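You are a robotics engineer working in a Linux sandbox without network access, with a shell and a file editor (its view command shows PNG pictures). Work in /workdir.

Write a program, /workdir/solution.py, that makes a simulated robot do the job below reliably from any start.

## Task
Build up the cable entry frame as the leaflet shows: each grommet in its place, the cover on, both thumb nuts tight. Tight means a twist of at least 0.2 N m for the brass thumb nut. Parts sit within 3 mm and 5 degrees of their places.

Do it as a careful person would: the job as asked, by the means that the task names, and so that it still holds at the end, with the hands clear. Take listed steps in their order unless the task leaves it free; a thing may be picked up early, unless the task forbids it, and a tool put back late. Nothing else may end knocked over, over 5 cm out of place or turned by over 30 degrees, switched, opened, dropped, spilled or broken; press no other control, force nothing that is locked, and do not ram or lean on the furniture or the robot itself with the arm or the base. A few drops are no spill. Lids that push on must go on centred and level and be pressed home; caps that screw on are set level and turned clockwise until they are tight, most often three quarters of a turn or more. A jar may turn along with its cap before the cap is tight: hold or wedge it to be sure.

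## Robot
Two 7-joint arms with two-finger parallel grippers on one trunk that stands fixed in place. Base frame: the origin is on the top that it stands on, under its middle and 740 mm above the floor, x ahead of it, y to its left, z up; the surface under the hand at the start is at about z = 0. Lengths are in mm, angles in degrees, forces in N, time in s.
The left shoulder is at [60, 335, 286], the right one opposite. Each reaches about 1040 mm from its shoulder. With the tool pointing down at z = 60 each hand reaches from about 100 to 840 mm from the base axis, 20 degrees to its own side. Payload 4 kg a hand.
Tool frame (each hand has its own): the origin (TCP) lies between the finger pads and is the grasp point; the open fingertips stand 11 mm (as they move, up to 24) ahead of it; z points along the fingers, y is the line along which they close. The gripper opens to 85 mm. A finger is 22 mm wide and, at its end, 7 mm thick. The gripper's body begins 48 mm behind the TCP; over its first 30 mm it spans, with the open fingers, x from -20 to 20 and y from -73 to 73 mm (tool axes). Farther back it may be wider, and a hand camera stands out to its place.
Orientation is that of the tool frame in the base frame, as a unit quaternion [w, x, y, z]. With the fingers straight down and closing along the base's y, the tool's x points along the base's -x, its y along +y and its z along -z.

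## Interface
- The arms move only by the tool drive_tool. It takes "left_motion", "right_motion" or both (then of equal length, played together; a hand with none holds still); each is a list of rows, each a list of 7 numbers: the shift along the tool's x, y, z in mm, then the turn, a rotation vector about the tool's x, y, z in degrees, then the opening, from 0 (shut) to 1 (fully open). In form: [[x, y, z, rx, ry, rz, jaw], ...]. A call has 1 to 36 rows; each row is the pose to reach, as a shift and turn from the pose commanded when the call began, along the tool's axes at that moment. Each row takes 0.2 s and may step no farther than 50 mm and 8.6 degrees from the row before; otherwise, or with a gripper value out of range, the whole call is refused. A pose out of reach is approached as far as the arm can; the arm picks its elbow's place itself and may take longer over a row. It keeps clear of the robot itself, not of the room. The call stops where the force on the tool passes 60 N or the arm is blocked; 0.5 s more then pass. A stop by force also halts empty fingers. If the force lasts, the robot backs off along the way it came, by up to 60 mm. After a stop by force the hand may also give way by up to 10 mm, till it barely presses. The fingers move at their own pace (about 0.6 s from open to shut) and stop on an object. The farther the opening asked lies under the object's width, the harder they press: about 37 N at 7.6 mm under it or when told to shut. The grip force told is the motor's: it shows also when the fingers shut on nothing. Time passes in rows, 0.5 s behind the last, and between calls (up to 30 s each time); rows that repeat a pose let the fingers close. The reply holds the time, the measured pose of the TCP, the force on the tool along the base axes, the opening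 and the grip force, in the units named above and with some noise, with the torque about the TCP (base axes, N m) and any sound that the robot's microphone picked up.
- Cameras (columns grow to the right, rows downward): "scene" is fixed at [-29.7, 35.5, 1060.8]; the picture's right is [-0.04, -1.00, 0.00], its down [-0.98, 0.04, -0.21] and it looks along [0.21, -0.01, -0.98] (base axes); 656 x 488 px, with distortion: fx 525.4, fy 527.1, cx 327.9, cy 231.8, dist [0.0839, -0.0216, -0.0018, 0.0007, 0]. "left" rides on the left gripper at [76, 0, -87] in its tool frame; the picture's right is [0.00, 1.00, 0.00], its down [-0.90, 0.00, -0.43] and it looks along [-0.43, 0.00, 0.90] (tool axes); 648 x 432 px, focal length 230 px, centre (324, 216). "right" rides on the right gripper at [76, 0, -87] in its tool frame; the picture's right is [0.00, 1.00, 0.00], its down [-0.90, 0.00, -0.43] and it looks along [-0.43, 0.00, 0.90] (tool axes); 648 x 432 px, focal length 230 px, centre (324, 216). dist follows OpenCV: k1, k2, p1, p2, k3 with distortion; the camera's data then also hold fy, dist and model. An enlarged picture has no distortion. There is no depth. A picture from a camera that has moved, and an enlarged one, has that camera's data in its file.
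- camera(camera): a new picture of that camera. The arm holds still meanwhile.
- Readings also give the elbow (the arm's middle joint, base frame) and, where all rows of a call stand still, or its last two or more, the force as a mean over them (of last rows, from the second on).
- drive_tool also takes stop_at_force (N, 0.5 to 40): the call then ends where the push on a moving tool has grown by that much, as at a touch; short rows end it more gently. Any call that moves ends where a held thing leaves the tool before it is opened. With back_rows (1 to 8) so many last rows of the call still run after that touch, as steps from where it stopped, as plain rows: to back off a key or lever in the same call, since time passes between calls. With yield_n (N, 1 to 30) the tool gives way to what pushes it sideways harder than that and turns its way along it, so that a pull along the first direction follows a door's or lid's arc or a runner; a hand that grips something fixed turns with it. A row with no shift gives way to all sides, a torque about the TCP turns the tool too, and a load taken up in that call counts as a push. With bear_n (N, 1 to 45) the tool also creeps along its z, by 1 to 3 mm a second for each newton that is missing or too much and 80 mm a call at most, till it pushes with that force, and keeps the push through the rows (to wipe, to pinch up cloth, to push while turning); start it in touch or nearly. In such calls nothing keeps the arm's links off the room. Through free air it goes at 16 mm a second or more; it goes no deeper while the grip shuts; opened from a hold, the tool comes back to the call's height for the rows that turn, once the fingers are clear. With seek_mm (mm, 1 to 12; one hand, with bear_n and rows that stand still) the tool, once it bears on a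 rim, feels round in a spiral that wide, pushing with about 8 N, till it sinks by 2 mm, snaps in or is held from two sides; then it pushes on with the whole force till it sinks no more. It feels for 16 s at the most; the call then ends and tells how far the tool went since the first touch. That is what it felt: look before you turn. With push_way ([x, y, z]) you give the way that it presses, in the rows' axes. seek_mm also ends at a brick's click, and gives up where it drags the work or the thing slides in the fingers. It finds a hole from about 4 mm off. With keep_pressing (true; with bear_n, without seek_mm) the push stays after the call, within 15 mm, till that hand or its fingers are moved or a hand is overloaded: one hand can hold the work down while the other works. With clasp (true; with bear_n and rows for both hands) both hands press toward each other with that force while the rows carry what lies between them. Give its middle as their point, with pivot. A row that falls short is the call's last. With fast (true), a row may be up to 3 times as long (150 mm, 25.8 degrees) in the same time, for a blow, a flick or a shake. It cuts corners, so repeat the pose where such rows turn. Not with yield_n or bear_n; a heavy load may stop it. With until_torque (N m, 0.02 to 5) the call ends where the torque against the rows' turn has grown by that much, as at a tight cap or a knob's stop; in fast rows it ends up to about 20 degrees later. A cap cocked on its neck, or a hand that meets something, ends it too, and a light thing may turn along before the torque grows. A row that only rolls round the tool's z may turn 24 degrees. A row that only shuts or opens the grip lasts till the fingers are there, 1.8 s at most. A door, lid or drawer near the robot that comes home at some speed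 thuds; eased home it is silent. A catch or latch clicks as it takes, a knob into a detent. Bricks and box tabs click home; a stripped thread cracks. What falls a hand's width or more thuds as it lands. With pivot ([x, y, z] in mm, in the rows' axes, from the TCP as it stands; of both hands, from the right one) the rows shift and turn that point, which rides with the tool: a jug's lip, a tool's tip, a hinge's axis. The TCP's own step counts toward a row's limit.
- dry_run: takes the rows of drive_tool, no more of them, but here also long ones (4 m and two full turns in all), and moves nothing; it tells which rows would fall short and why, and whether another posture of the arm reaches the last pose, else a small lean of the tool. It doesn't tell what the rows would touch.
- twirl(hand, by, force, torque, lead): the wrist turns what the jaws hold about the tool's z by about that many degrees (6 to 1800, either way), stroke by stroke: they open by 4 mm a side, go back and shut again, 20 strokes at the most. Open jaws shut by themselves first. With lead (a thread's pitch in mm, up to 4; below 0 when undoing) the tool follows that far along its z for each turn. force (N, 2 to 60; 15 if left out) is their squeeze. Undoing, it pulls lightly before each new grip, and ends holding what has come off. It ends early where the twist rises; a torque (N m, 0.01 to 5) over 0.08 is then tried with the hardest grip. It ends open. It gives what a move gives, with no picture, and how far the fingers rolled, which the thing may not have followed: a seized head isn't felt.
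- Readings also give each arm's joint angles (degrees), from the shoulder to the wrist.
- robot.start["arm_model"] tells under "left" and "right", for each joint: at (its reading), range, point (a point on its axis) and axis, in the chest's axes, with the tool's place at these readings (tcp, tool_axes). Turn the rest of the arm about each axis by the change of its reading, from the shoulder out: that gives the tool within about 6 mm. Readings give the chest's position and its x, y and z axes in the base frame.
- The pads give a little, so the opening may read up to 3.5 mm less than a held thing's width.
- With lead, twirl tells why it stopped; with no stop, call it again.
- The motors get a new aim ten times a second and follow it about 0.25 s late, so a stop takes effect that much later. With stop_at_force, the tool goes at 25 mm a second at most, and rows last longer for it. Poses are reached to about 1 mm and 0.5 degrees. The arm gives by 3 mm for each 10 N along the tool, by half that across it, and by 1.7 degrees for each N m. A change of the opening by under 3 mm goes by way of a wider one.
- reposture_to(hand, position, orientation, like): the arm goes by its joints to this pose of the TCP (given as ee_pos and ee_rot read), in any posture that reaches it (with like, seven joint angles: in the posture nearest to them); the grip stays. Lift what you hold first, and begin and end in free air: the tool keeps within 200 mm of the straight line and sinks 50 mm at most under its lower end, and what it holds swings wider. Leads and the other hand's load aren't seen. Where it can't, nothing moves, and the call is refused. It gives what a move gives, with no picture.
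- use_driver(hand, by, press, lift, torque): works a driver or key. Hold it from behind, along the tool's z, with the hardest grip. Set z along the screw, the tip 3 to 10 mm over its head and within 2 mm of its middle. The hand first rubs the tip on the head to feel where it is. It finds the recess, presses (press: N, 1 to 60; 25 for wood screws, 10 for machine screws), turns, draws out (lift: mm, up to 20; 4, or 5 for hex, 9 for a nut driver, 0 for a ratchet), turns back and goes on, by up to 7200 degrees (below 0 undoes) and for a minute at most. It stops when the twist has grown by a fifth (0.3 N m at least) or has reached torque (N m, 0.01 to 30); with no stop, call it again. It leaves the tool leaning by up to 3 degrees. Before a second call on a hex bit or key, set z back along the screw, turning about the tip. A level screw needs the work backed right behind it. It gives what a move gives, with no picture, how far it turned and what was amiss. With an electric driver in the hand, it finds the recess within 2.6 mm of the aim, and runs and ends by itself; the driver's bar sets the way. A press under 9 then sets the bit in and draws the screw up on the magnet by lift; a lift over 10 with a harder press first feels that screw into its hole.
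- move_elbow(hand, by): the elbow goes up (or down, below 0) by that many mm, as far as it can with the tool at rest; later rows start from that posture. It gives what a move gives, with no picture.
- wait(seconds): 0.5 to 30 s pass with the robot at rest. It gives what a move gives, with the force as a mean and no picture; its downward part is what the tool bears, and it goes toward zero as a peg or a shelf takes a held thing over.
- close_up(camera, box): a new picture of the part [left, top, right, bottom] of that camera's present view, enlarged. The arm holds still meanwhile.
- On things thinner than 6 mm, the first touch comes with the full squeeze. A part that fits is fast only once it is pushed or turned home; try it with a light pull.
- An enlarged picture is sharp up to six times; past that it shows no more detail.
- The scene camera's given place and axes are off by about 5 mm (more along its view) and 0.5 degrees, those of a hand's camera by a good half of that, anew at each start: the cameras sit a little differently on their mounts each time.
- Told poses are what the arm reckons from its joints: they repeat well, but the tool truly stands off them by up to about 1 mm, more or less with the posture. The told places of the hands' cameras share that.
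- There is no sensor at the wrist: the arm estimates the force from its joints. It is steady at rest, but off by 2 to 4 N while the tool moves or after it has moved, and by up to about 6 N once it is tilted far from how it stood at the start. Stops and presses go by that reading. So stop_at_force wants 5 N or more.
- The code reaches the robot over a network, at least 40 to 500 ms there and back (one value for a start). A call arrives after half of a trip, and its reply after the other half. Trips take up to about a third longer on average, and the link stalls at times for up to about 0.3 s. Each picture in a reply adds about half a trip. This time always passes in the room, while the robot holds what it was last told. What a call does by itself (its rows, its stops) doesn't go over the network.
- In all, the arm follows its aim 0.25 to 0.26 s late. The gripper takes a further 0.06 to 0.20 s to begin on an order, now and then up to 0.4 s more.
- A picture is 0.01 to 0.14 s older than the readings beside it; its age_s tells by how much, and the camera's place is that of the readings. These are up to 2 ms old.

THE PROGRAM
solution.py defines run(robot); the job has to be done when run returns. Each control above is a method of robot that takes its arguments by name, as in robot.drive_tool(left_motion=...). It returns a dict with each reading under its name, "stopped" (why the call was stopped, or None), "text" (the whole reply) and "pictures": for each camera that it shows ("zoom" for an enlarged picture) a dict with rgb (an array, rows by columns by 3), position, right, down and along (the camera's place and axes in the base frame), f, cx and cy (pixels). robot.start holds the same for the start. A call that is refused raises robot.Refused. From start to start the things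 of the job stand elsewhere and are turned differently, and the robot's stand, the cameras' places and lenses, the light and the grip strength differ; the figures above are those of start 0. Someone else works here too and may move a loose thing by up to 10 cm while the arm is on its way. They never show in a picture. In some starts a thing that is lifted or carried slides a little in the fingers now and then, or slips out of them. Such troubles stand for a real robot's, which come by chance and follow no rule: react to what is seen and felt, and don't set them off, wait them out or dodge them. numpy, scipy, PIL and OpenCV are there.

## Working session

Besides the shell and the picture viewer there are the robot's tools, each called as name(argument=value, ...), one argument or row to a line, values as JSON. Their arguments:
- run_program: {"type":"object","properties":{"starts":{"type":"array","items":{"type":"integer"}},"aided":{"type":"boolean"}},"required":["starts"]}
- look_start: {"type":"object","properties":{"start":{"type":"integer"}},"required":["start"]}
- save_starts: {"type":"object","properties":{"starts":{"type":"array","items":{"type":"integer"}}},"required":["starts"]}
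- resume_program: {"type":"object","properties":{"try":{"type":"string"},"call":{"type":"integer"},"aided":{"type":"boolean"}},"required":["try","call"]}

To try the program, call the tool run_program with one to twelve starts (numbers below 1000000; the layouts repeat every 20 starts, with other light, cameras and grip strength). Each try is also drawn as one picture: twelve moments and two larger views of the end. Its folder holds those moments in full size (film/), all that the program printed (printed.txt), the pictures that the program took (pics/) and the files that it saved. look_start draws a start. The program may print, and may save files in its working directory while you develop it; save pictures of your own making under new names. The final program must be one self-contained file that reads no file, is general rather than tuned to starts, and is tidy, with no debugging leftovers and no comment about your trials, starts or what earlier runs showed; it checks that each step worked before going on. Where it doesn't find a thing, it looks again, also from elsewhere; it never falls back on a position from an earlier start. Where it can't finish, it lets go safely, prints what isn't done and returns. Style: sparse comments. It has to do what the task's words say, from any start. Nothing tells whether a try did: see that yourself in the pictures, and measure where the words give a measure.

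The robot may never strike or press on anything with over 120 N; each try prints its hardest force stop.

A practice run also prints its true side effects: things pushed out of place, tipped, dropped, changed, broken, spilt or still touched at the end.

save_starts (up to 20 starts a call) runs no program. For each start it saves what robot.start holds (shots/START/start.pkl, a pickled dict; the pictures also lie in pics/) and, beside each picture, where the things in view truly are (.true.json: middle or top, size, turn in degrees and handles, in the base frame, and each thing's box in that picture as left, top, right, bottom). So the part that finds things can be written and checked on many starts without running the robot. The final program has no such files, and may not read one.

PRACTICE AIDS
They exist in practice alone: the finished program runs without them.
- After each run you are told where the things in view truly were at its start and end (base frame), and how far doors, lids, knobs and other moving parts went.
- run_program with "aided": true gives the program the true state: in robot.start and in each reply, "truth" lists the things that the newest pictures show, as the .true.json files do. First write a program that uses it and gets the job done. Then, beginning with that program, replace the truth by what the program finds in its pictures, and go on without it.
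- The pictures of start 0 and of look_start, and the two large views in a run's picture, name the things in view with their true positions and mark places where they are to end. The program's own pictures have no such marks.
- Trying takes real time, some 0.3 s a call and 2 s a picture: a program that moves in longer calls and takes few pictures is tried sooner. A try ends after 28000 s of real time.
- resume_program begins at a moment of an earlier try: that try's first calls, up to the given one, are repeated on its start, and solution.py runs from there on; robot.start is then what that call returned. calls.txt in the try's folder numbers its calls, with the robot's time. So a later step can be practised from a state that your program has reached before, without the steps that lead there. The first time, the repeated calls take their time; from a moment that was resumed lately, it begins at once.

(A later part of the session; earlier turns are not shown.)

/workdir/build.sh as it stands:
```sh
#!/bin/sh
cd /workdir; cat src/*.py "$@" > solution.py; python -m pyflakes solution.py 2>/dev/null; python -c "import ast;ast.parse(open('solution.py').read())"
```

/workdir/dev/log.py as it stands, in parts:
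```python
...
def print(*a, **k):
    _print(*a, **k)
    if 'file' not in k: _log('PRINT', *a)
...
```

run_program(
  starts=[142,135,91,83,12,9,75,86],
)

```text
start 142: the program ran to its end; ended at 1056 s after 555 calls; force stops 0; side effects: none; picture: runs/030_start142/film.png
truly, at the start (base frame, mm): grey grommet middle [147.0, 50.0, 12.0], turned -45.0 degrees; blue grommet middle [499.0, 257.0, 12.0], turned 90.0 degrees; black grommet middle [529.0, 356.0, 12.0], turned -37.0 degrees; grey grommet middle [437.0, 451.0, 12.0], turned 125.0 degrees; red grommet middle [247.0, -277.0, 12.0], turned -48.0 degrees; green grommet middle [119.0, 227.0, 12.0], turned -170.0 degrees; red grommet middle [190.0, 206.0, 12.0], turned -106.0 degrees; grey grommet middle [427.0, 266.0, 12.0], turned 2.0 degrees; blue grommet middle [230.0, 97.0, 12.0], turned 99.0 degrees; black grommet middle [228.0, -10.0, 12.0], turned -121.0 degrees; frame cover middle [414.0, 130.0, 7.0], turned -99.0 degrees; brass thumb nut middle [158.0, -35.0, 8.0], turned 157.0 degrees; brass thumb nut middle [189.0, -94.0, 8.0], turned 177.0 degrees; leaflet middle [583.0, -14.0, 133.0], turned -87.0 degrees; white parts tray middle [310.0, -145.0, 6.0], turned -90.0 degrees; white parts tray middle [310.0, 325.0, 6.0], turned -90.0 degrees
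truly, at the end (base frame, mm): grey grommet middle [310.0, 90.0, 67.0], turned -90.0 degrees; blue grommet middle [310.0, 64.0, 67.0], turned 90.0 degrees; black grommet middle [310.0, 38.0, 67.0], turned -90.0 degrees; grey grommet middle [310.0, 64.0, 44.0], turned 90.0 degrees; red grommet middle [310.0, 116.0, 67.0], turned -90.0 degrees; green grommet middle [310.0, 142.0, 67.0], turned 90.0 degrees; red grommet middle [310.0, 38.0, 44.0], turned -90.0 degrees; grey grommet middle [310.0, 142.0, 44.0], turned -90.0 degrees; blue grommet middle [310.0, 116.0, 44.0], turned 90.0 degrees; black grommet middle [310.0, 90.0, 44.0], turned -90.0 degrees; frame cover middle [310.0, 89.0, 85.0], turned -90.0 degrees; brass thumb nut middle [310.0, 165.0, 99.0], turned -50.0 degrees; brass thumb nut middle [310.0, 15.0, 99.0], turned -164.0 degrees; white parts tray middle [310.0, 325.0, 6.0], turned -90.0 degrees; notebook middle [605.0, 510.0, 7.0], turned 6.0 degrees; clear cover middle [340.0, -840.0, 23.0], turned -90.0 degrees
The leaflet shows, from the mark on: bottom row grey blue black grey red - top row green red grey blue black
Looking again: the grey grommet is not where it was seen
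Looking again: the right hand stopped: stopped in row 15 (right hand): the held thing left the tool; the commanded pose is now the measured one
Looking again: the right hand stopped: stopped in row 2 (right hand): the held thing left the tool; the commanded pose is now the measured one
Done: all grommets are in place, the cover is on and both nuts are tight.
t 1056 cpu 205 looks 98 mem 342

start 135: the program ran to its end; ended at 1003 s after 532 calls; force stops 0; side effects: none; picture: runs/030_start135/film.png
truly, at the start (base frame, mm): grey grommet middle [222.0, -363.0, 12.0], turned 59.0 degrees; blue grommet middle [194.0, 417.0, 12.0], turned -64.0 degrees; black grommet middle [395.0, 149.0, 12.0], turned -46.0 degrees; grey grommet middle [319.0, 213.0, 16.0], turned -91.0 degrees; red grommet middle [366.0, -173.0, 16.0], turned 90.0 degrees; green grommet middle [78.0, 203.0, 12.0], turned -127.0 degrees; red grommet middle [213.0, 79.0, 12.0], turned -175.0 degrees; grey grommet middle [206.0, 171.0, 12.0], turned -173.0 degrees; blue grommet middle [179.0, -33.0, 12.0], turned 136.0 degrees; black grommet middle [174.0, -90.0, 12.0], turned -127.0 degrees; frame cover middle [420.0, 278.0, 7.0], turned -83.0 degrees; brass thumb nut middle [419.0, 63.0, 8.0], turned 126.0 degrees; brass thumb nut middle [417.0, -9.0, 8.0], turned 141.0 degrees; leaflet middle [591.0, -84.0, 133.0], turned -86.0 degrees; white parts tray middle [310.0, 275.0, 6.0], turned -90.0 degrees; white parts tray middle [310.0, -195.0, 6.0], turned -90.0 degrees
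truly, at the end (base frame, mm): grey grommet middle [310.0, 40.0, 67.0], turned 90.0 degrees; blue grommet middle [310.0, 14.0, 67.0], turned -90.0 degrees; black grommet middle [310.0, -12.0, 67.0], turned -90.0 degrees; grey grommet middle [310.0, 14.0, 44.0], turned -90.0 degrees; red grommet middle [310.0, 66.0, 67.0], turned 90.0 degrees; green grommet middle [310.0, 92.0, 67.0], turned 90.0 degrees; red grommet middle [310.0, -12.0, 44.0], turned 90.0 degrees; grey grommet middle [310.0, 92.0, 44.0], turned -90.0 degrees; blue grommet middle [310.0, 66.0, 44.0], turned 90.0 degrees; black grommet middle [310.0, 40.0, 44.0], turned -90.0 degrees; frame cover middle [310.0, 39.0, 85.0], turned -90.0 degrees; brass thumb nut middle [310.0, 115.0, 99.0], turned -167.0 degrees; brass thumb nut middle [310.0, -35.0, 99.0], turned -98.0 degrees; white parts tray middle [310.0, 275.0, 6.0], turned -90.0 degrees; notebook middle [605.0, 460.0, 7.0], turned 6.0 degrees
The leaflet shows, from the mark on: bottom row grey blue black grey red - top row green red grey blue black
Looking again: the cover does not go into its seat
Done: all grommets are in place, the cover is on and both nuts are tight.
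t 1003 cpu 95 looks 73 mem 340

start 91: the program ran to its end; ended at 1109 s after 481 calls; force stops 0; side effects: none; picture: runs/030_start91/film.png
truly, at the start (base frame, mm): grey grommet middle [221.0, -95.0, 12.0], turned -69.0 degrees; blue grommet middle [200.0, 386.0, 12.0], turned -131.0 degrees; black grommet middle [116.0, 245.0, 12.0], turned 48.0 degrees; grey grommet middle [381.0, 136.0, 12.0], turned 32.0 degrees; red grommet middle [353.0, -72.0, 16.0], turned 27.0 degrees; green grommet middle [444.0, 279.0, 12.0], turned -34.0 degrees; red grommet middle [220.0, 187.0, 12.0], turned 52.0 degrees; grey grommet middle [381.0, 199.0, 12.0], turned -142.0 degrees; blue grommet middle [177.0, 265.0, 12.0], turned 56.0 degrees; black grommet middle [405.0, 66.0, 12.0], turned 95.0 degrees; frame cover middle [288.0, 579.0, 7.0], turned -158.0 degrees; brass thumb nut middle [426.0, 157.0, 8.0], turned -91.0 degrees; brass thumb nut middle [187.0, 135.0, 8.0], turned 47.0 degrees; leaflet middle [586.0, 61.0, 133.0], turned -94.0 degrees; white parts tray middle [350.0, -71.0, 6.0], turned -77.0 degrees; white parts tray middle [310.0, 425.0, 6.0], turned -90.0 degrees
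truly, at the end (base frame, mm): grey grommet middle [310.0, 190.0, 67.0], turned -90.0 degrees; blue grommet middle [310.0, 216.0, 44.0], turned -90.0 degrees; black grommet middle [310.0, 138.0, 67.0], turned -90.0 degrees; grey grommet middle [310.0, 242.0, 44.0], turned 90.0 degrees; red grommet middle [310.0, 216.0, 67.0], turned 90.0 degrees; green grommet middle [310.0, 242.0, 67.0], turned -90.0 degrees; red grommet middle [310.0, 138.0, 44.0], turned 90.0 degrees; grey grommet middle [310.0, 164.0, 44.0], turned -90.0 degrees; blue grommet middle [310.0, 164.0, 67.0], turned 90.0 degrees; black grommet middle [310.0, 190.0, 44.0], turned 90.0 degrees; frame cover middle [310.0, 190.0, 85.0], turned 90.0 degrees; brass thumb nut middle [310.0, 265.0, 99.0], turned 61.0 degrees; brass thumb nut middle [310.0, 115.0, 99.0], turned 85.0 degrees; white parts tray middle [310.0, 425.0, 6.0], turned -90.0 degrees; clear cover middle [340.0, -740.0, 23.0], turned -90.0 degrees
The leaflet shows, from the mark on: bottom row grey blue black grey red - top row green red grey blue black
Done: all grommets are in place, the cover is on and both nuts are tight.
t 1109 cpu 64 looks 60 mem 306

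start 83: the program ran to its end; ended at 1015 s after 474 calls; force stops 0; side effects: none; picture: runs/030_start83/film.png
truly, at the start (base frame, mm): grey grommet middle [208.0, -126.0, 12.0], turned 4.0 degrees; blue grommet middle [173.0, -49.0, 12.0], turned -125.0 degrees; black grommet middle [437.0, -19.0, 12.0], turned 69.0 degrees; grey grommet middle [229.0, 335.0, 16.0], turned -150.0 degrees; red grommet middle [421.0, 103.0, 12.0], turned 15.0 degrees; green grommet middle [248.0, 270.0, 16.0], turned -128.0 degrees; red grommet middle [340.0, 137.0, 12.0], turned -161.0 degrees; grey grommet middle [184.0, 115.0, 12.0], turned 111.0 degrees; blue grommet middle [238.0, -40.0, 12.0], turned -3.0 degrees; black grommet middle [418.0, 36.0, 12.0], turned 95.0 degrees; frame cover middle [430.0, 342.0, 7.0], turned -97.0 degrees; brass thumb nut middle [425.0, -209.0, 8.0], turned -150.0 degrees; brass thumb nut middle [357.0, -415.0, 8.0], turned -81.0 degrees; leaflet middle [572.0, -69.0, 133.0], turned -92.0 degrees; white parts tray middle [310.0, -245.0, 6.0], turned -90.0 degrees; white parts tray middle [280.0, 273.0, 6.0], turned -89.0 degrees
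truly, at the end (base frame, mm): grey grommet middle [310.0, 42.0, 44.0], turned 90.0 degrees; blue grommet middle [310.0, -36.0, 67.0], turned -90.0 degrees; black grommet middle [310.0, -62.0, 67.0], turned 90.0 degrees; grey grommet middle [310.0, -10.0, 67.0], turned -89.0 degrees; red grommet middle [310.0, 16.0, 67.0], turned -90.0 degrees; green grommet middle [310.0, 42.0, 67.0], turned -90.0 degrees; red grommet middle [310.0, -62.0, 44.0], turned 90.0 degrees; grey grommet middle [310.0, -36.0, 44.0], turned 90.0 degrees; blue grommet middle [310.0, 16.0, 44.0], turned -90.0 degrees; black grommet middle [310.0, -10.0, 44.0], turned 90.0 degrees; frame cover middle [310.0, -10.0, 85.0], turned 90.0 degrees; brass thumb nut middle [310.0, 65.0, 99.0], turned -130.0 degrees; brass thumb nut middle [310.0, -85.0, 99.0], turned 148.0 degrees; white parts tray middle [280.0, 273.0, 6.0], turned -89.0 degrees; white parts tray middle [310.0, -245.0, 6.0], turned -90.0 degrees
The leaflet shows, from the mark on: bottom row grey blue black grey red - top row green red grey blue black
Looking again: the black grommet is not where it was seen
Done: all grommets are in place, the cover is on and both nuts are tight.
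t 1015 cpu 97 looks 63 mem 321

start 12: the program ran to its end; ended at 1286 s after 573 calls; force stops 0; side effects: none; picture: runs/030_start12/film.png
truly, at the start (base frame, mm): grey grommet middle [351.0, 32.0, 12.0], turned 162.0 degrees; blue grommet middle [143.0, -140.0, 12.0], turned -53.0 degrees; black grommet middle [381.0, 361.0, 12.0], turned 59.0 degrees; grey grommet middle [49.0, 246.0, 12.0], turned -156.0 degrees; red grommet middle [465.0, -273.0, 12.0], turned 148.0 degrees; green grommet middle [380.0, 141.0, 12.0], turned -59.0 degrees; red grommet middle [423.0, 85.0, 12.0], turned -133.0 degrees; grey grommet middle [172.0, -65.0, 12.0], turned -95.0 degrees; blue grommet middle [363.0, 97.0, 12.0], turned -89.0 degrees; black grommet middle [374.0, -328.0, 12.0], turned 163.0 degrees; frame cover middle [315.0, 436.0, 7.0], turned -8.0 degrees; brass thumb nut middle [168.0, 8.0, 8.0], turned -153.0 degrees; brass thumb nut middle [306.0, 81.0, 9.0], turned -43.0 degrees; white parts tray middle [260.0, 275.0, 6.0], turned -90.0 degrees; leaflet middle [561.0, -23.0, 133.0], turned -92.0 degrees; white parts tray middle [260.0, -195.0, 6.0], turned -90.0 degrees
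truly, at the end (base frame, mm): grey grommet middle [260.0, 92.0, 44.0], turned 90.0 degrees; blue grommet middle [260.0, 14.0, 67.0], turned -90.0 degrees; black grommet middle [260.0, -12.0, 67.0], turned 90.0 degrees; grey grommet middle [260.0, 40.0, 67.0], turned 90.0 degrees; red grommet middle [260.0, 66.0, 67.0], turned -90.0 degrees; green grommet middle [260.0, 92.0, 67.0], turned -90.0 degrees; red grommet middle [260.0, -12.0, 44.0], turned -90.0 degrees; grey grommet middle [260.0, 14.0, 44.0], turned -90.0 degrees; blue grommet middle [260.0, 66.0, 44.0], turned -90.0 degrees; black grommet middle [260.0, 40.0, 44.0], turned -90.0 degrees; frame cover middle [260.0, 41.0, 85.0], turned -90.0 degrees; brass thumb nut middle [260.0, 115.0, 99.0], turned -27.0 degrees; brass thumb nut middle [260.0, -35.0, 99.0], turned -15.0 degrees; white parts tray middle [260.0, 275.0, 6.0], turned -90.0 degrees; notebook middle [555.0, 460.0, 7.0], turned 6.0 degrees
The leaflet shows, from the mark on: bottom row grey blue black grey red - top row green red grey blue black
Looking again: the grey grommet is not where it was seen
Looking again: the left hand stopped: stopped in row 1 (left hand): the held thing left the tool; the commanded pose is now the measured one
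Done: all grommets are in place, the cover is on and both nuts are tight.
t 1286 cpu 164 looks 80 mem 328

start 9: the program ran to its end; ended at 789 s after 424 calls; force stops 0; side effects: none; picture: runs/030_start9/film.png
truly, at the start (base frame, mm): grey grommet middle [361.0, 83.0, 12.0], turned 24.0 degrees; blue grommet middle [360.0, 200.0, 12.0], turned 48.0 degrees; black grommet middle [176.0, -51.0, 12.0], turned 11.0 degrees; grey grommet middle [81.0, 154.0, 12.0], turned -86.0 degrees; red grommet middle [392.0, -253.0, 12.0], turned 8.0 degrees; green grommet middle [142.0, 73.0, 12.0], turned 57.0 degrees; red grommet middle [160.0, 358.0, 12.0], turned -163.0 degrees; grey grommet middle [116.0, 440.0, 12.0], turned 108.0 degrees; blue grommet middle [109.0, -209.0, 12.0], turned -122.0 degrees; black grommet middle [345.0, -6.0, 12.0], turned -175.0 degrees; frame cover middle [424.0, 353.0, 7.0], turned -91.0 degrees; brass thumb nut middle [313.0, -133.0, 12.0], turned 90.0 degrees; brass thumb nut middle [141.0, -110.0, 8.0], turned 116.0 degrees; leaflet middle [531.0, 11.0, 133.0], turned -85.0 degrees; white parts tray middle [260.0, 275.0, 6.0], turned -90.0 degrees; white parts tray middle [260.0, -195.0, 6.0], turned -90.0 degrees
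truly, at the end (base frame, mm): grey grommet middle [260.0, 92.0, 44.0], turned 90.0 degrees; blue grommet middle [260.0, 66.0, 44.0], turned 90.0 degrees; black grommet middle [260.0, -12.0, 67.0], turned 90.0 degrees; grey grommet middle [260.0, 14.0, 44.0], turned -90.0 degrees; red grommet middle [260.0, -12.0, 44.0], turned 90.0 degrees; green grommet middle [260.0, 92.0, 67.0], turned 90.0 degrees; red grommet middle [260.0, 66.0, 67.0], turned -90.0 degrees; grey grommet middle [260.0, 40.0, 67.0], turned -90.0 degrees; blue grommet middle [260.0, 14.0, 67.0], turned 90.0 degrees; black grommet middle [260.0, 40.0, 44.0], turned 90.0 degrees; frame cover middle [260.0, 40.0, 85.0], turned -90.0 degrees; brass thumb nut middle [260.0, -35.0, 99.0], turned -139.0 degrees; brass thumb nut middle [260.0, 115.0, 99.0], turned -117.0 degrees; white parts tray middle [260.0, 275.0, 6.0], turned -90.0 degrees; notebook middle [555.0, 460.0, 7.0], turned 6.0 degrees
The leaflet shows, from the mark on: bottom row grey blue black grey red - top row green red grey blue black
Done: all grommets are in place, the cover is on and both nuts are tight.
t 789 cpu 82 looks 58 mem 306

start 75: the program ran to its end; ended at 971 s after 493 calls; force stops 0; side effects: none; picture: runs/030_start75/film.png
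truly, at the start (base frame, mm): grey grommet middle [222.0, -363.0, 12.0], turned 59.0 degrees; blue grommet middle [194.0, 417.0, 12.0], turned -64.0 degrees; black grommet middle [395.0, 149.0, 12.0], turned -46.0 degrees; grey grommet middle [319.0, 213.0, 16.0], turned -91.0 degrees; red grommet middle [366.0, -173.0, 16.0], turned 90.0 degrees; green grommet middle [78.0, 203.0, 12.0], turned -127.0 degrees; red grommet middle [213.0, 79.0, 12.0], turned -175.0 degrees; grey grommet middle [206.0, 171.0, 12.0], turned -173.0 degrees; blue grommet middle [179.0, -33.0, 12.0], turned 136.0 degrees; black grommet middle [174.0, -90.0, 12.0], turned -127.0 degrees; frame cover middle [420.0, 278.0, 7.0], turned -83.0 degrees; brass thumb nut middle [419.0, 63.0, 8.0], turned 126.0 degrees; brass thumb nut middle [417.0, -9.0, 8.0], turned 141.0 degrees; leaflet middle [591.0, -84.0, 133.0], turned -86.0 degrees; white parts tray middle [310.0, -195.0, 6.0], turned -90.0 degrees; white parts tray middle [310.0, 275.0, 6.0], turned -90.0 degrees
truly, at the end (base frame, mm): grey grommet middle [310.0, 40.0, 67.0], turned 90.0 degrees; blue grommet middle [310.0, 14.0, 67.0], turned -90.0 degrees; black grommet middle [310.0, -12.0, 67.0], turned -90.0 degrees; grey grommet middle [310.0, 14.0, 44.0], turned -90.0 degrees; red grommet middle [310.0, 66.0, 67.0], turned 90.0 degrees; green grommet middle [311.0, 92.0, 67.0], turned 90.0 degrees; red grommet middle [310.0, -12.0, 44.0], turned 90.0 degrees; grey grommet middle [310.0, 92.0, 44.0], turned -90.0 degrees; blue grommet middle [310.0, 66.0, 44.0], turned 90.0 degrees; black grommet middle [310.0, 40.0, 44.0], turned -90.0 degrees; frame cover middle [310.0, 39.0, 85.0], turned -90.0 degrees; brass thumb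 nut middle [310.0, 115.0, 99.0], turned -91.0 degrees; brass thumb nut middle [310.0, -35.0, 99.0], turned 130.0 degrees; white parts tray middle [310.0, 275.0, 6.0], turned -90.0 degrees
The leaflet shows, from the mark on: bottom row grey blue black grey red - top row green red grey blue black
Done: all grommets are in place, the cover is on and both nuts are tight.
t 971 cpu 66 looks 58 mem 306

start 86: the program ran to its end; ended at 790 s after 430 calls; force stops 0; side effects: none; picture: runs/030_start86/film.png
truly, at the start (base frame, mm): grey grommet middle [390.0, -52.0, 12.0], turned -35.0 degrees; blue grommet middle [113.0, 165.0, 12.0], turned 23.0 degrees; black grommet middle [184.0, 44.0, 12.0], turned 106.0 degrees; grey grommet middle [375.0, 115.0, 12.0], turned -145.0 degrees; red grommet middle [147.0, -168.0, 16.0], turned 82.0 degrees; green grommet middle [171.0, 171.0, 12.0], turned 38.0 degrees; red grommet middle [355.0, 50.0, 12.0], turned 17.0 degrees; grey grommet middle [222.0, 234.0, 16.0], turned 41.0 degrees; blue grommet middle [232.0, -358.0, 12.0], turned 26.0 degrees; black grommet middle [312.0, -7.0, 12.0], turned 79.0 degrees; frame cover middle [367.0, 299.0, 7.0], turned -91.0 degrees; brass thumb nut middle [393.0, -189.0, 8.0], turned -118.0 degrees; brass thumb nut middle [325.0, -77.0, 8.0], turned -72.0 degrees; leaflet middle [546.0, -60.0, 133.0], turned -83.0 degrees; notebook middle [555.0, 460.0, 7.0], turned 6.0 degrees; white parts tray middle [260.0, 275.0, 6.0], turned -90.0 degrees
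truly, at the end (base frame, mm): grey grommet middle [260.0, 92.0, 44.0], turned -90.0 degrees; blue grommet middle [260.0, 66.0, 44.0], turned 90.0 degrees; black grommet middle [260.0, 40.0, 44.0], turned 90.0 degrees; grey grommet middle [260.0, 14.0, 44.0], turned -90.0 degrees; red grommet middle [260.0, 66.0, 67.0], turned 90.0 degrees; green grommet middle [260.0, 92.0, 67.0], turned 90.0 degrees; red grommet middle [260.0, -12.0, 44.0], turned 90.0 degrees; grey grommet middle [260.0, 40.0, 67.0], turned 90.0 degrees; blue grommet middle [260.0, 14.0, 67.0], turned 90.0 degrees; black grommet middle [260.0, -12.0, 67.0], turned 90.0 degrees; frame cover middle [260.0, 40.0, 85.0], turned -90.0 degrees; brass thumb nut middle [260.0, -35.0, 99.0], turned -112.0 degrees; brass thumb nut middle [260.0, 115.0, 99.0], turned 25.0 degrees; white parts tray middle [260.0, 275.0, 6.0], turned -90.0 degrees; notebook middle [555.0, 460.0, 7.0], turned 6.0 degrees
The leaflet shows, from the mark on: bottom row grey blue black grey red - top row green red grey blue black
Looking again: the grey grommet is not where it was seen
Done: all grommets are in place, the cover is on and both nuts are tight.
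t 790 cpu 110 looks 65 mem 314
```

```bash
cd /workdir && grep -h "UNWIND" runs/030_*/log.txt | cut -c1-190; grep -c UNREACHED runs/030_*/log.txt; grep -h UNREACHED runs/030_*/log.txt | grep -o "(row [0-9]*: [^;(]*" | sed 's/(row [0-9]*: //' | sort | uniq -c | sort -rn; t=$(grep "cover does not go" runs/030_start135/log.txt | awk '{print $1}'); W=230 tmp/L 030_start135 $(python -c "print($t-50)") $(python -c "print($t+1)") a | head -60;  awk -v t=$t '$1>t-50 && $1<=t' runs/030_start135/log.txt | grep "frame" | cut -c1-120
```

```text
1270.0   164   UNWIND left [107.5  31.5  71.  100.2 -31.7  71.5 -58.7] -> [ -9.    5.2 -25.5  94.2   2.1  81.  163.4] True [[389.7 244.1 347. ] h-0.2 [-0.2 -0. ]]
 311.6    55   UNWIND right [ -90.8  -46.  -123.9   91.8  -41.1   65.    67.4] -> [  6.    0.4 -23.   81.6   0.1  97.9 150.9] True [[ 330.3 -178.6  440.7] h-0.1 [0.1 0. ]]
 988.4    95   UNWIND right [100.3  27.6  72.6 105.9 -28.6  68.1 -50.1] -> [ 35.   -0.1   6.1  82.   -0.1  98.5 151.1] True [[ 330.  -178.6  441.5] h0.0 [-0.1  0.3]]
 423.9   102   UNWIND right [-103.5   30.7 -112.8  105.9   28.2   87.4   76.2] -> [ 34.7  26.9 -25.6  71.7  11.7  84.  120.7] True [[374.1  42.3 320.5] h-0.2 [-0.3 -0.2]]
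 474.0   131   UNWIND left [161.4 -14.1 101.3 116.1  15.8  62.2 112.6] -> [ 38.3  -6.9  30.2  90.1   3.6  96.  172.1] True [[334.8 314.9 427.2] h0.0 [0.1 0.1]]
 535.2   134   UNWIND right [-100.3   34.3 -114.8  105.9   31.    90.1   71.2] -> [ 34.1  27.1 -26.6  71.7  12.   84.  120.6] True [[374.3  42.3 319.8] h0.0 [-0.2 -0.1]]
1041.2   205   UNWIND left [103.7  46.4  94.8 102.4 -46.2  85.  -59.7] -> [ 38.2  -6.9  30.2  90.1   3.6  95.9 171.7] True [[335.5 315.4 426.8] h0.5 [0.1 0.1]]
  33.8     2   UNWIND right [-126.5   12.7 -111.3  105.8   11.9   79.2  102.4] -> [-20.5  14.4 -33.4  83.4   7.9  84.6 167. ] True [[ 455.7 -295.2  356.1] h-0.1 [ 0. -0.]]
 320.0    52   UNWIND right [ -92.5  -45.  -127.3   91.3  -38.7   63.7   64.8] -> [-19.8  14.3 -32.3  83.4   7.4  84.6 167.4] True [[ 456.2 -295.   356. ] h-0.2 [0.2 0. ]]
 259.3    51   UNWIND right [ -95.9   39.3 -117.5  105.9   34.3   93.8   64.5] -> [  8.9  10.3 -15.6  81.6   3.   88.3 155.8] True [[ 418.3 -189.7  382.5] h0.1 [-0.2 -0.3]]
 776.2   110   UNWIND left [ -77.6  -32.5 -111.7   97.3  -31.6   72.2  -77.5] -> [ -0.1  17.1 -15.9  72.    4.5  91.5 164.9] True [[483.7 247.2 387.4] h0.1 [-0.1  0.1]]
 774.5    82   UNWIND left [110.5  37.5  80.7 100.3 -38.1  76.1 -66.3] -> [ 30.1  -7.4  24.4  88.1   3.   98.8 174.3] True [[325.9 324.9 441.2] h0.3 [0.  0.2]]
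 335.9    45   UNWIND left [138.4 -32.7  99.5 134.5  44.6  49.7  19.9] -> [ 43.6  -3.5  33.9  84.9   2.2  98.  170.5] True [[354.6 293.1 440.6] h0.0 [0.3 0. ]]
 549.0    57   UNWIND right [ -99.9  -44.  -142.7   83.1  -28.7   62.5   53.3] -> [ 30.3  20.8 -23.1  72.7   7.8  88.  127.4] True [[375.5  -7.  360.9] h-0.2 [0.2 0.2]]
 852.9    62   UNWIND left [131.4 -11.  113.1 132.8  14.9  43.6 -98.8] -> [ 41.6  -3.2  32.3  84.8   1.8  98.1 170.9] True [[354.5 293.1 440. ] h0.0 [0.1 0.2]]
runs/030_start12/log.txt:0
runs/030_start135/log.txt:8
runs/030_start142/log.txt:0
runs/030_start75/log.txt:8
runs/030_start83/log.txt:0
runs/030_start86/log.txt:0
runs/030_start9/log.txt:0
runs/030_start91/log.txt:9
     16 the arm would meet the other arm
      5 joint 1 at its end 
      4 the arm would meet the robot's body
 441.8 64 = follow left 15 [[420.2 278.9 73. ] h97.0 [-2. -1.2]] err[-0.2 0.3 -0.5] F[0.3, -1.3, 0.8] Tz0.05 o34.4 g0.1 q[45, 36, 50, 123, -44, 38, 118] 
 441.8 64 look 50 left f352
 441.8 65 recognise (0.95, < [420.9 278. 8.5] yaw96.8 z[-0.01, 0.01, 1.0] s1.00>)
 441.8 65 = look_again <cover [420.9 278. 8.5] yaw96.8 z[-0.01, 0.01, 1.0] s1.00>
 441.8 65 = plan (1.44, <grasp left [[421.2 278.2 27.6] h96.8 [0.8 0.5]] w20 j34 direct=True>)
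 441.8 65 > take (<grasp left [[421.2 278.2 27.6] h96.8 [0.8 0.5]] w20 j34 direct=True>, <cover [420.9 278. 8.5] yaw96.8 z[-0.01, 0.01, 1.0] s1.00>)
 444.3 65 = follow left 2 [[421.4 277.9 62.4] h96.9 [0.7 0.6]] err[ 0.2 -0.3 -0.2] F[1.2, -0.9, 2.4] Tz-0.03 o34.4 g0.1 q[41, 38, 48, 121, -45, 41, 120] 
 446.6 65 = follow left 2 [[421.4 278. 27.7] h96.9 [0.7 0.6]] err[ 0.2 -0.2 0.1] F[1.2, -0.8, 1.1] Tz0.1 o34.4 g0.1 q[36, 42, 42, 122, -50, 36, 125] 
 448.1 65 = follow left 2 [[421.5 277.9 27.8] h96.9 [1.1 0.3]] err[ 0.2 -0.2 0.1] F[-0.5, -1.2, 2.0] Tz0.13 o19.9 g19.1 q[37, 42, 42, 122, -50, 37, 125] 
 449.6 65 = follow left 4 [[421.7 278. 73.3] h96.9 [0.9 0.4]] err[ 0.3 -0. 0.6] F[0.7, -1.5, -0.4] Tz0.01 o19.9 g18.8 q[42, 37, 49, 121, -43, 43, 119] 
 449.6 65 > insert (<cover [ 0. 0. 85.] yaw0.0 z[0.0, 0.0, 1.0] s1.00>)
 453.6 65 = follow left 15 [[338.5 39.1 149.8] h90.0 [ 0.3 -0. ]] err[-0.3 -0.4 -0.3] F[0.1, -0.4, -0.3] Tz0.0 o19.9 g19.2 q[85, 32, 57, 110, -33, 56, 77] 
 453.6 65 look 51 left f314
 453.6 65 = in_hand 0.89
 453.6 65 = measure_load [-0. 0.3 18.4] lean [2.6 0.3]
 456.4 65 = follow left 3 [[311.2 40.8 136.1] h90.0 [0.2 2.4]] err[ 0.4 0.1 -0.2] F[0.2, -0.9, -0.2] Tz0.1 o19.9 g19.1 q[88, 30, 56, 116, -36, 50, 79] 
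 457.7 65 = follow left 2 [[310.8 41.4 127.1] h90.0 [0.1 2.3]] err[ 0. 0.7 -0.2] F[-1.0, -1.4, 1.5] Tz0.13 o19.9 g18.1 q[87, 31, 55, 117, -37, 49, 80] 
 459.0 65 = follow left 2 [[310.8 40.3 127.6] h90.0 [0.4 2.5]] err[ 0. -0.4 0.3] F[-1.8, -1.3, 0.7] Tz0.12 o19.9 g18.2 q[86, 31, 55, 117, -37, 49, 80] 
 460.1 65 = follow left 2 [[310.7 40.5 126.6] h90.5 [0. 2.9]] err[-0.1 -0.2 -0.7] F[0.9, 0.0, 0.7] Tz0.08 o19.9 g18.7 q[86, 31, 55, 117, -38, 48, 80] 
 461.2 65 = follow left 2 [[310.8 40.3 127.6] h90.0 [0.2 2.2]] err[ 0. -0.4 0.3] F[0.6, -1.6, 0.1] Tz0.0 o19.9 g19.1 q[87, 31, 55, 117, -37, 49, 80] 
 462.3 65 = follow left 2 [[310.9 40.3 127.6] h90.0 [0.1 2.2]] err[ 0.1 -0.4 0.3] F[0.8, -1.0, -0.1] Tz-0.02 o19.9 g18.4 q[87, 31, 55, 117, -37, 49, 80] 
 464.4 65 = follow left 2 [[311. 41.2 106.3] h90.1 [0.1 2.8]] err[0.2 0.5 5.3] F[0.1, -0.8, 0.6] Tz0.08 o19.9 g18.6 q[84, 33, 52, 118, -40, 46, 83] FAILED stopped in row 2 (left hand): the force on the tool changed by as much as w
 465.7 65 = follow left 3 [[310.8 41.4 139.4] h90.1 [0.1 2.7]] err[-0.2 0.2 0.1] F[0.0, -1.4, -0.1] Tz-0.05 o19.9 g18.5 q[87, 29, 55, 116, -34, 50, 78] 
 467.4 65 = follow left 4 [[341. 40.9 149.1] h90.2 [0.2 2.5]] err[ 0.2 0.1 -0.2] F[-0.5, -0.4, 0.0] Tz-0.02 o19.9 g18.3 q[83, 31, 56, 111, -34, 54, 80] 
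 467.4 65 look 52 left f308
 467.4 65 = in_hand 0.94
 467.4 65 = measure_load [-0. 0.3 17.5] lean [5.1 0.3]
 470.4 66 = follow left 3 [[309.6 41.8 135.1] h90.2 [0.4 4.9]] err[ 0.2 -0. -0.2] F[0.5, -1.3, 0.4] Tz0.02 o19.9 g18.6 q[85, 28, 54, 118, -37, 48, 81] 
 471.7 66 = follow left 2 [[309.9 42.6 126. ] h89.9 [0.2 5.1]] err[ 0.5 0.8 -0.3] F[1.8, -1.0, 0.4] Tz0.1 o19.9 g19.1 q[84, 29, 52, 119, -38, 46, 82] 
 472.8 66 = follow left 2 [[309.6 41. 126.6] h89.7 [0.1 5. ]] err[ 0.2 -0.8 0.3] F[3.3, 0.4, -0.5] Tz-0.06 o19.9 g18.8 q[84, 29, 52, 119, -38, 46, 82] 
 473.9 66 = follow left 2 [[309.6 41.1 126.8] h89.7 [0.1 5.1]] err[ 0.2 -0.7 0.5] F[2.9, -1.2, -0.1] Tz-0.07 o19.9 g18.8 q[84, 29, 52, 119, -38, 46, 82] 
 475.1 66 = follow left 2 [[309.9 42.3 126.1] h90.2 [0.1 5.1]] err[ 0.5 0.5 -0.2] F[4.1, -1.3, 0.0] Tz-0.22 o19.9 g18.7 q[84, 29, 52, 119, -38, 46, 82] 
 476.2 66 = follow left 2 [[309.4 41.7 126.1] h89.8 [0.2 4.9]] err[ 0. -0.1 -0.2] F[4.7, 0.2, 0.5] Tz-0.25 o19.9 g18.4 q[84, 29, 53, 119, -39, 47, 83] 
 477.9 66 = follow left 2 [[309.4 41.9 116.1] h89.9 [0.3 5.2]] err[ 0. 0.1 16.1] F[1.5, 0.0, 1.0] Tz-0.08 o19.9 g19.0 q[83, 30, 51, 120, -40, 45, 84] FAILED stopped in row 1 (left hand): the force on the tool changed by as much as
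 479.2 66 = follow left 3 [[307.7 42.3 137.8] h90.4 [0.4 5.1]] err[-1.7 0.4 -0.5] F[-0.1, -1.3, -0.5] Tz0.06 o19.9 g18.5 q[85, 28, 54, 118, -36, 48, 80] 
 481.2 66 = follow left 5 [[338.7 41.6 148.3] h90.2 [0.3 5.1]] err[-0.7 -0.3 -0. ] F[-0.1, -0.3, 0.9] Tz0.07 o19.9 g18.5 q[81, 29, 54, 114, -36, 52, 82] 
 481.2 66 look 53 left f303
 481.2 66 = in_hand 0.90
 481.2 66 = measure_load [-0.4 0.5 16. ] lean [1.1 0.4]
 484.0 66 = follow left 3 [[310.9 39.8 133.9] h90.4 [0.1 1.1]] err[-0.3 -0.2 0.1] F[0.2, -0.7, 0.4] Tz0.18 o19.9 g18.7 q[87, 31, 55, 115, -34, 51, 76] 
 485.3 66 = follow left 2 [[310.8 40.3 125.3] h90.5 [0.2 1. ]] err[-0.4 0.3 0.5] F[-0.3, -0.3, 1.4] Tz0.15 o19.9 g18.6 q[86, 32, 54, 116, -35, 49, 77] 
 486.4 66 = follow left 2 [[310.8 40.2 125.4] h90.5 [0.2 1. ]] err[-0.4 0.2 0.6] F[-0.5, 0.2, 1.5] Tz0.16 o19.9 g18.7 q[86, 32, 54, 116, -35, 49, 77] 
 488.4 66 = follow left 2 [[310.9 39.6 105.1] h90.0 [0.6 1.2]] err[-0.3 -0.4 6.6] F[-2.2, 1.7, 18.5] Tz0.11 o19.9 g18.6 q[84, 34, 52, 117, -39, 47, 81] FAILED 
 490.6 66 = follow left 3 [[310.7 39.9 137.3] h90.0 [0.6 1.2]] err[-0.2 0.3 0.5] F[0.2, -1.0, 0.2] Tz0.1 o19.9 g18.8 q[87, 30, 55, 115, -34, 51, 76] 
 490.6 66 = insert False
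 490.6 66 PRINT Looking again: the cover does not go into its seat
 490.6 66 > clear_hand ()
 490.6 66 > put_down ()
 490.6 66 look 54 left f270
 490.6 66 = in_hand 0.85
 490.6 66 = measure_load [-0.1 0.6 13.9] lean [5.3 0.4]
 453.6    65     frame fit 0.45 < [309.5  40.1   0.5] yaw-89.9 z[-0.0, 0.0, 1.0] s1.00>
 453.6    65     frame fit 0.30 < [306.9  40.    0.5] yaw-89.9 z[-0.0, 0.0, 1.0] s1.00>
 453.6    65     frame fit 0.70 < [310.6  40.    0.6] yaw-89.9 z[-0.0, 0.0, 1.0] s1.00>
 453.6    65   = measure_frame < [310.6  40.    0.6] yaw-89.9 z[-0.0, 0.0, 1.0] s1.00>
 467.4    65     frame fit 0.50 < [309.1  40.4   0.5] yaw-89.9 z[-0.0, 0.0, 1.0] s1.00>
 467.4    65     frame fit 0.41 < [309.1  43.3   0.5] yaw-89.9 z[-0.0, 0.0, 1.0] s1.00>
 467.4    65     frame fit 0.38 < [309.1  36.7   0.5] yaw-89.9 z[-0.0, 0.0, 1.0] s1.00>
 467.4    65     frame fit 0.39 < [306.   40.2   0.6] yaw-89.9 z[-0.0, 0.0, 1.0] s1.00>
 467.4    66     frame fit 0.56 < [311.3  40.3   0.6] yaw-90.0 z[-0.0, 0.0, 1.0] s1.00>
 467.4    66   = measure_frame < [309.1  40.4   0.5] yaw-89.9 z[-0.0, 0.0, 1.0] s1.00>
 481.2    66     frame fit 0.44 < [309.7  40.2   0.5] yaw-89.9 z[-0.0, 0.0, 1.0] s1.00>
 481.2    66     frame fit 0.64 < [310.7  40.2   0.5] yaw-89.9 z[-0.0, 0.0, 1.0] s1.00>
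 481.2    66   = measure_frame < [310.7  40.2   0.5] yaw-89.9 z[-0.0, 0.0, 1.0] s1.00>
```

```bash
cd /workdir && ./build.sh && wc -l solution.py && grep -n "open(\|pickle" solution.py; awk 'length>120' solution.py | wc -l; diff <(cat bak/final_028.py) solution.py
```

```text
1711 solution.py
0
784a785
> EASY_JOINTS = (0, 20, 0, 85, 0, 80)
815c816
<         self.home, self.home_joints = at(z=50) @ self.tool, self.joints
---
>         self.home, self.home_joints = at(z=50) @ self.tool, np.r_[EASY_JOINTS, self.joints[6]]
928c929
<         return self.joints[5] * self.home_joints[5] < 0
---
>         return self.joints[5] < 0
931c932
<         """Takes an arm that has wound itself up back to a posture like its first; tells whether it did."""
---
>         """Takes an arm that has wound itself up back to an easy posture; tells whether it did."""
1538,1542c1539,1544
<         shape, starts = (COVERED_FRAME, (0,)) if scene.covered() else (FRAME, (0, -3, 3))
<         found = [refine([view], shape, scene.frame.pose @ at(x), (1.2, 1.2, 0.6, 0.1, 0.1, 0.15), screens)
<                  for x in starts]
<         weight = 0.003 * min(10, len(self.sightings))
<         support, seen = best_of((s - weight * norm(t.place - scene.frame.place) ** 2, t) for s, t in found)
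---
>         shape, along = (COVERED_FRAME, (0,)) if scene.covered() else (FRAME, (0, -3, 3))
>         weight, found = 0.003 * min(10, len(self.sightings)), []
>         for x, y in [(x, 0) for x in along] + [(0, -2), (0, 2)]:
>             support, seen = refine([view], shape, scene.frame.pose @ at(x, y), (1.2, 1.2, 0.6, 0.1, 0.1, 0.15), screens)
>             found.append((support - 0.04 * abs(y) - weight * norm(seen.place - scene.frame.place) ** 2, seen))
>         support, seen = best_of(found)
```

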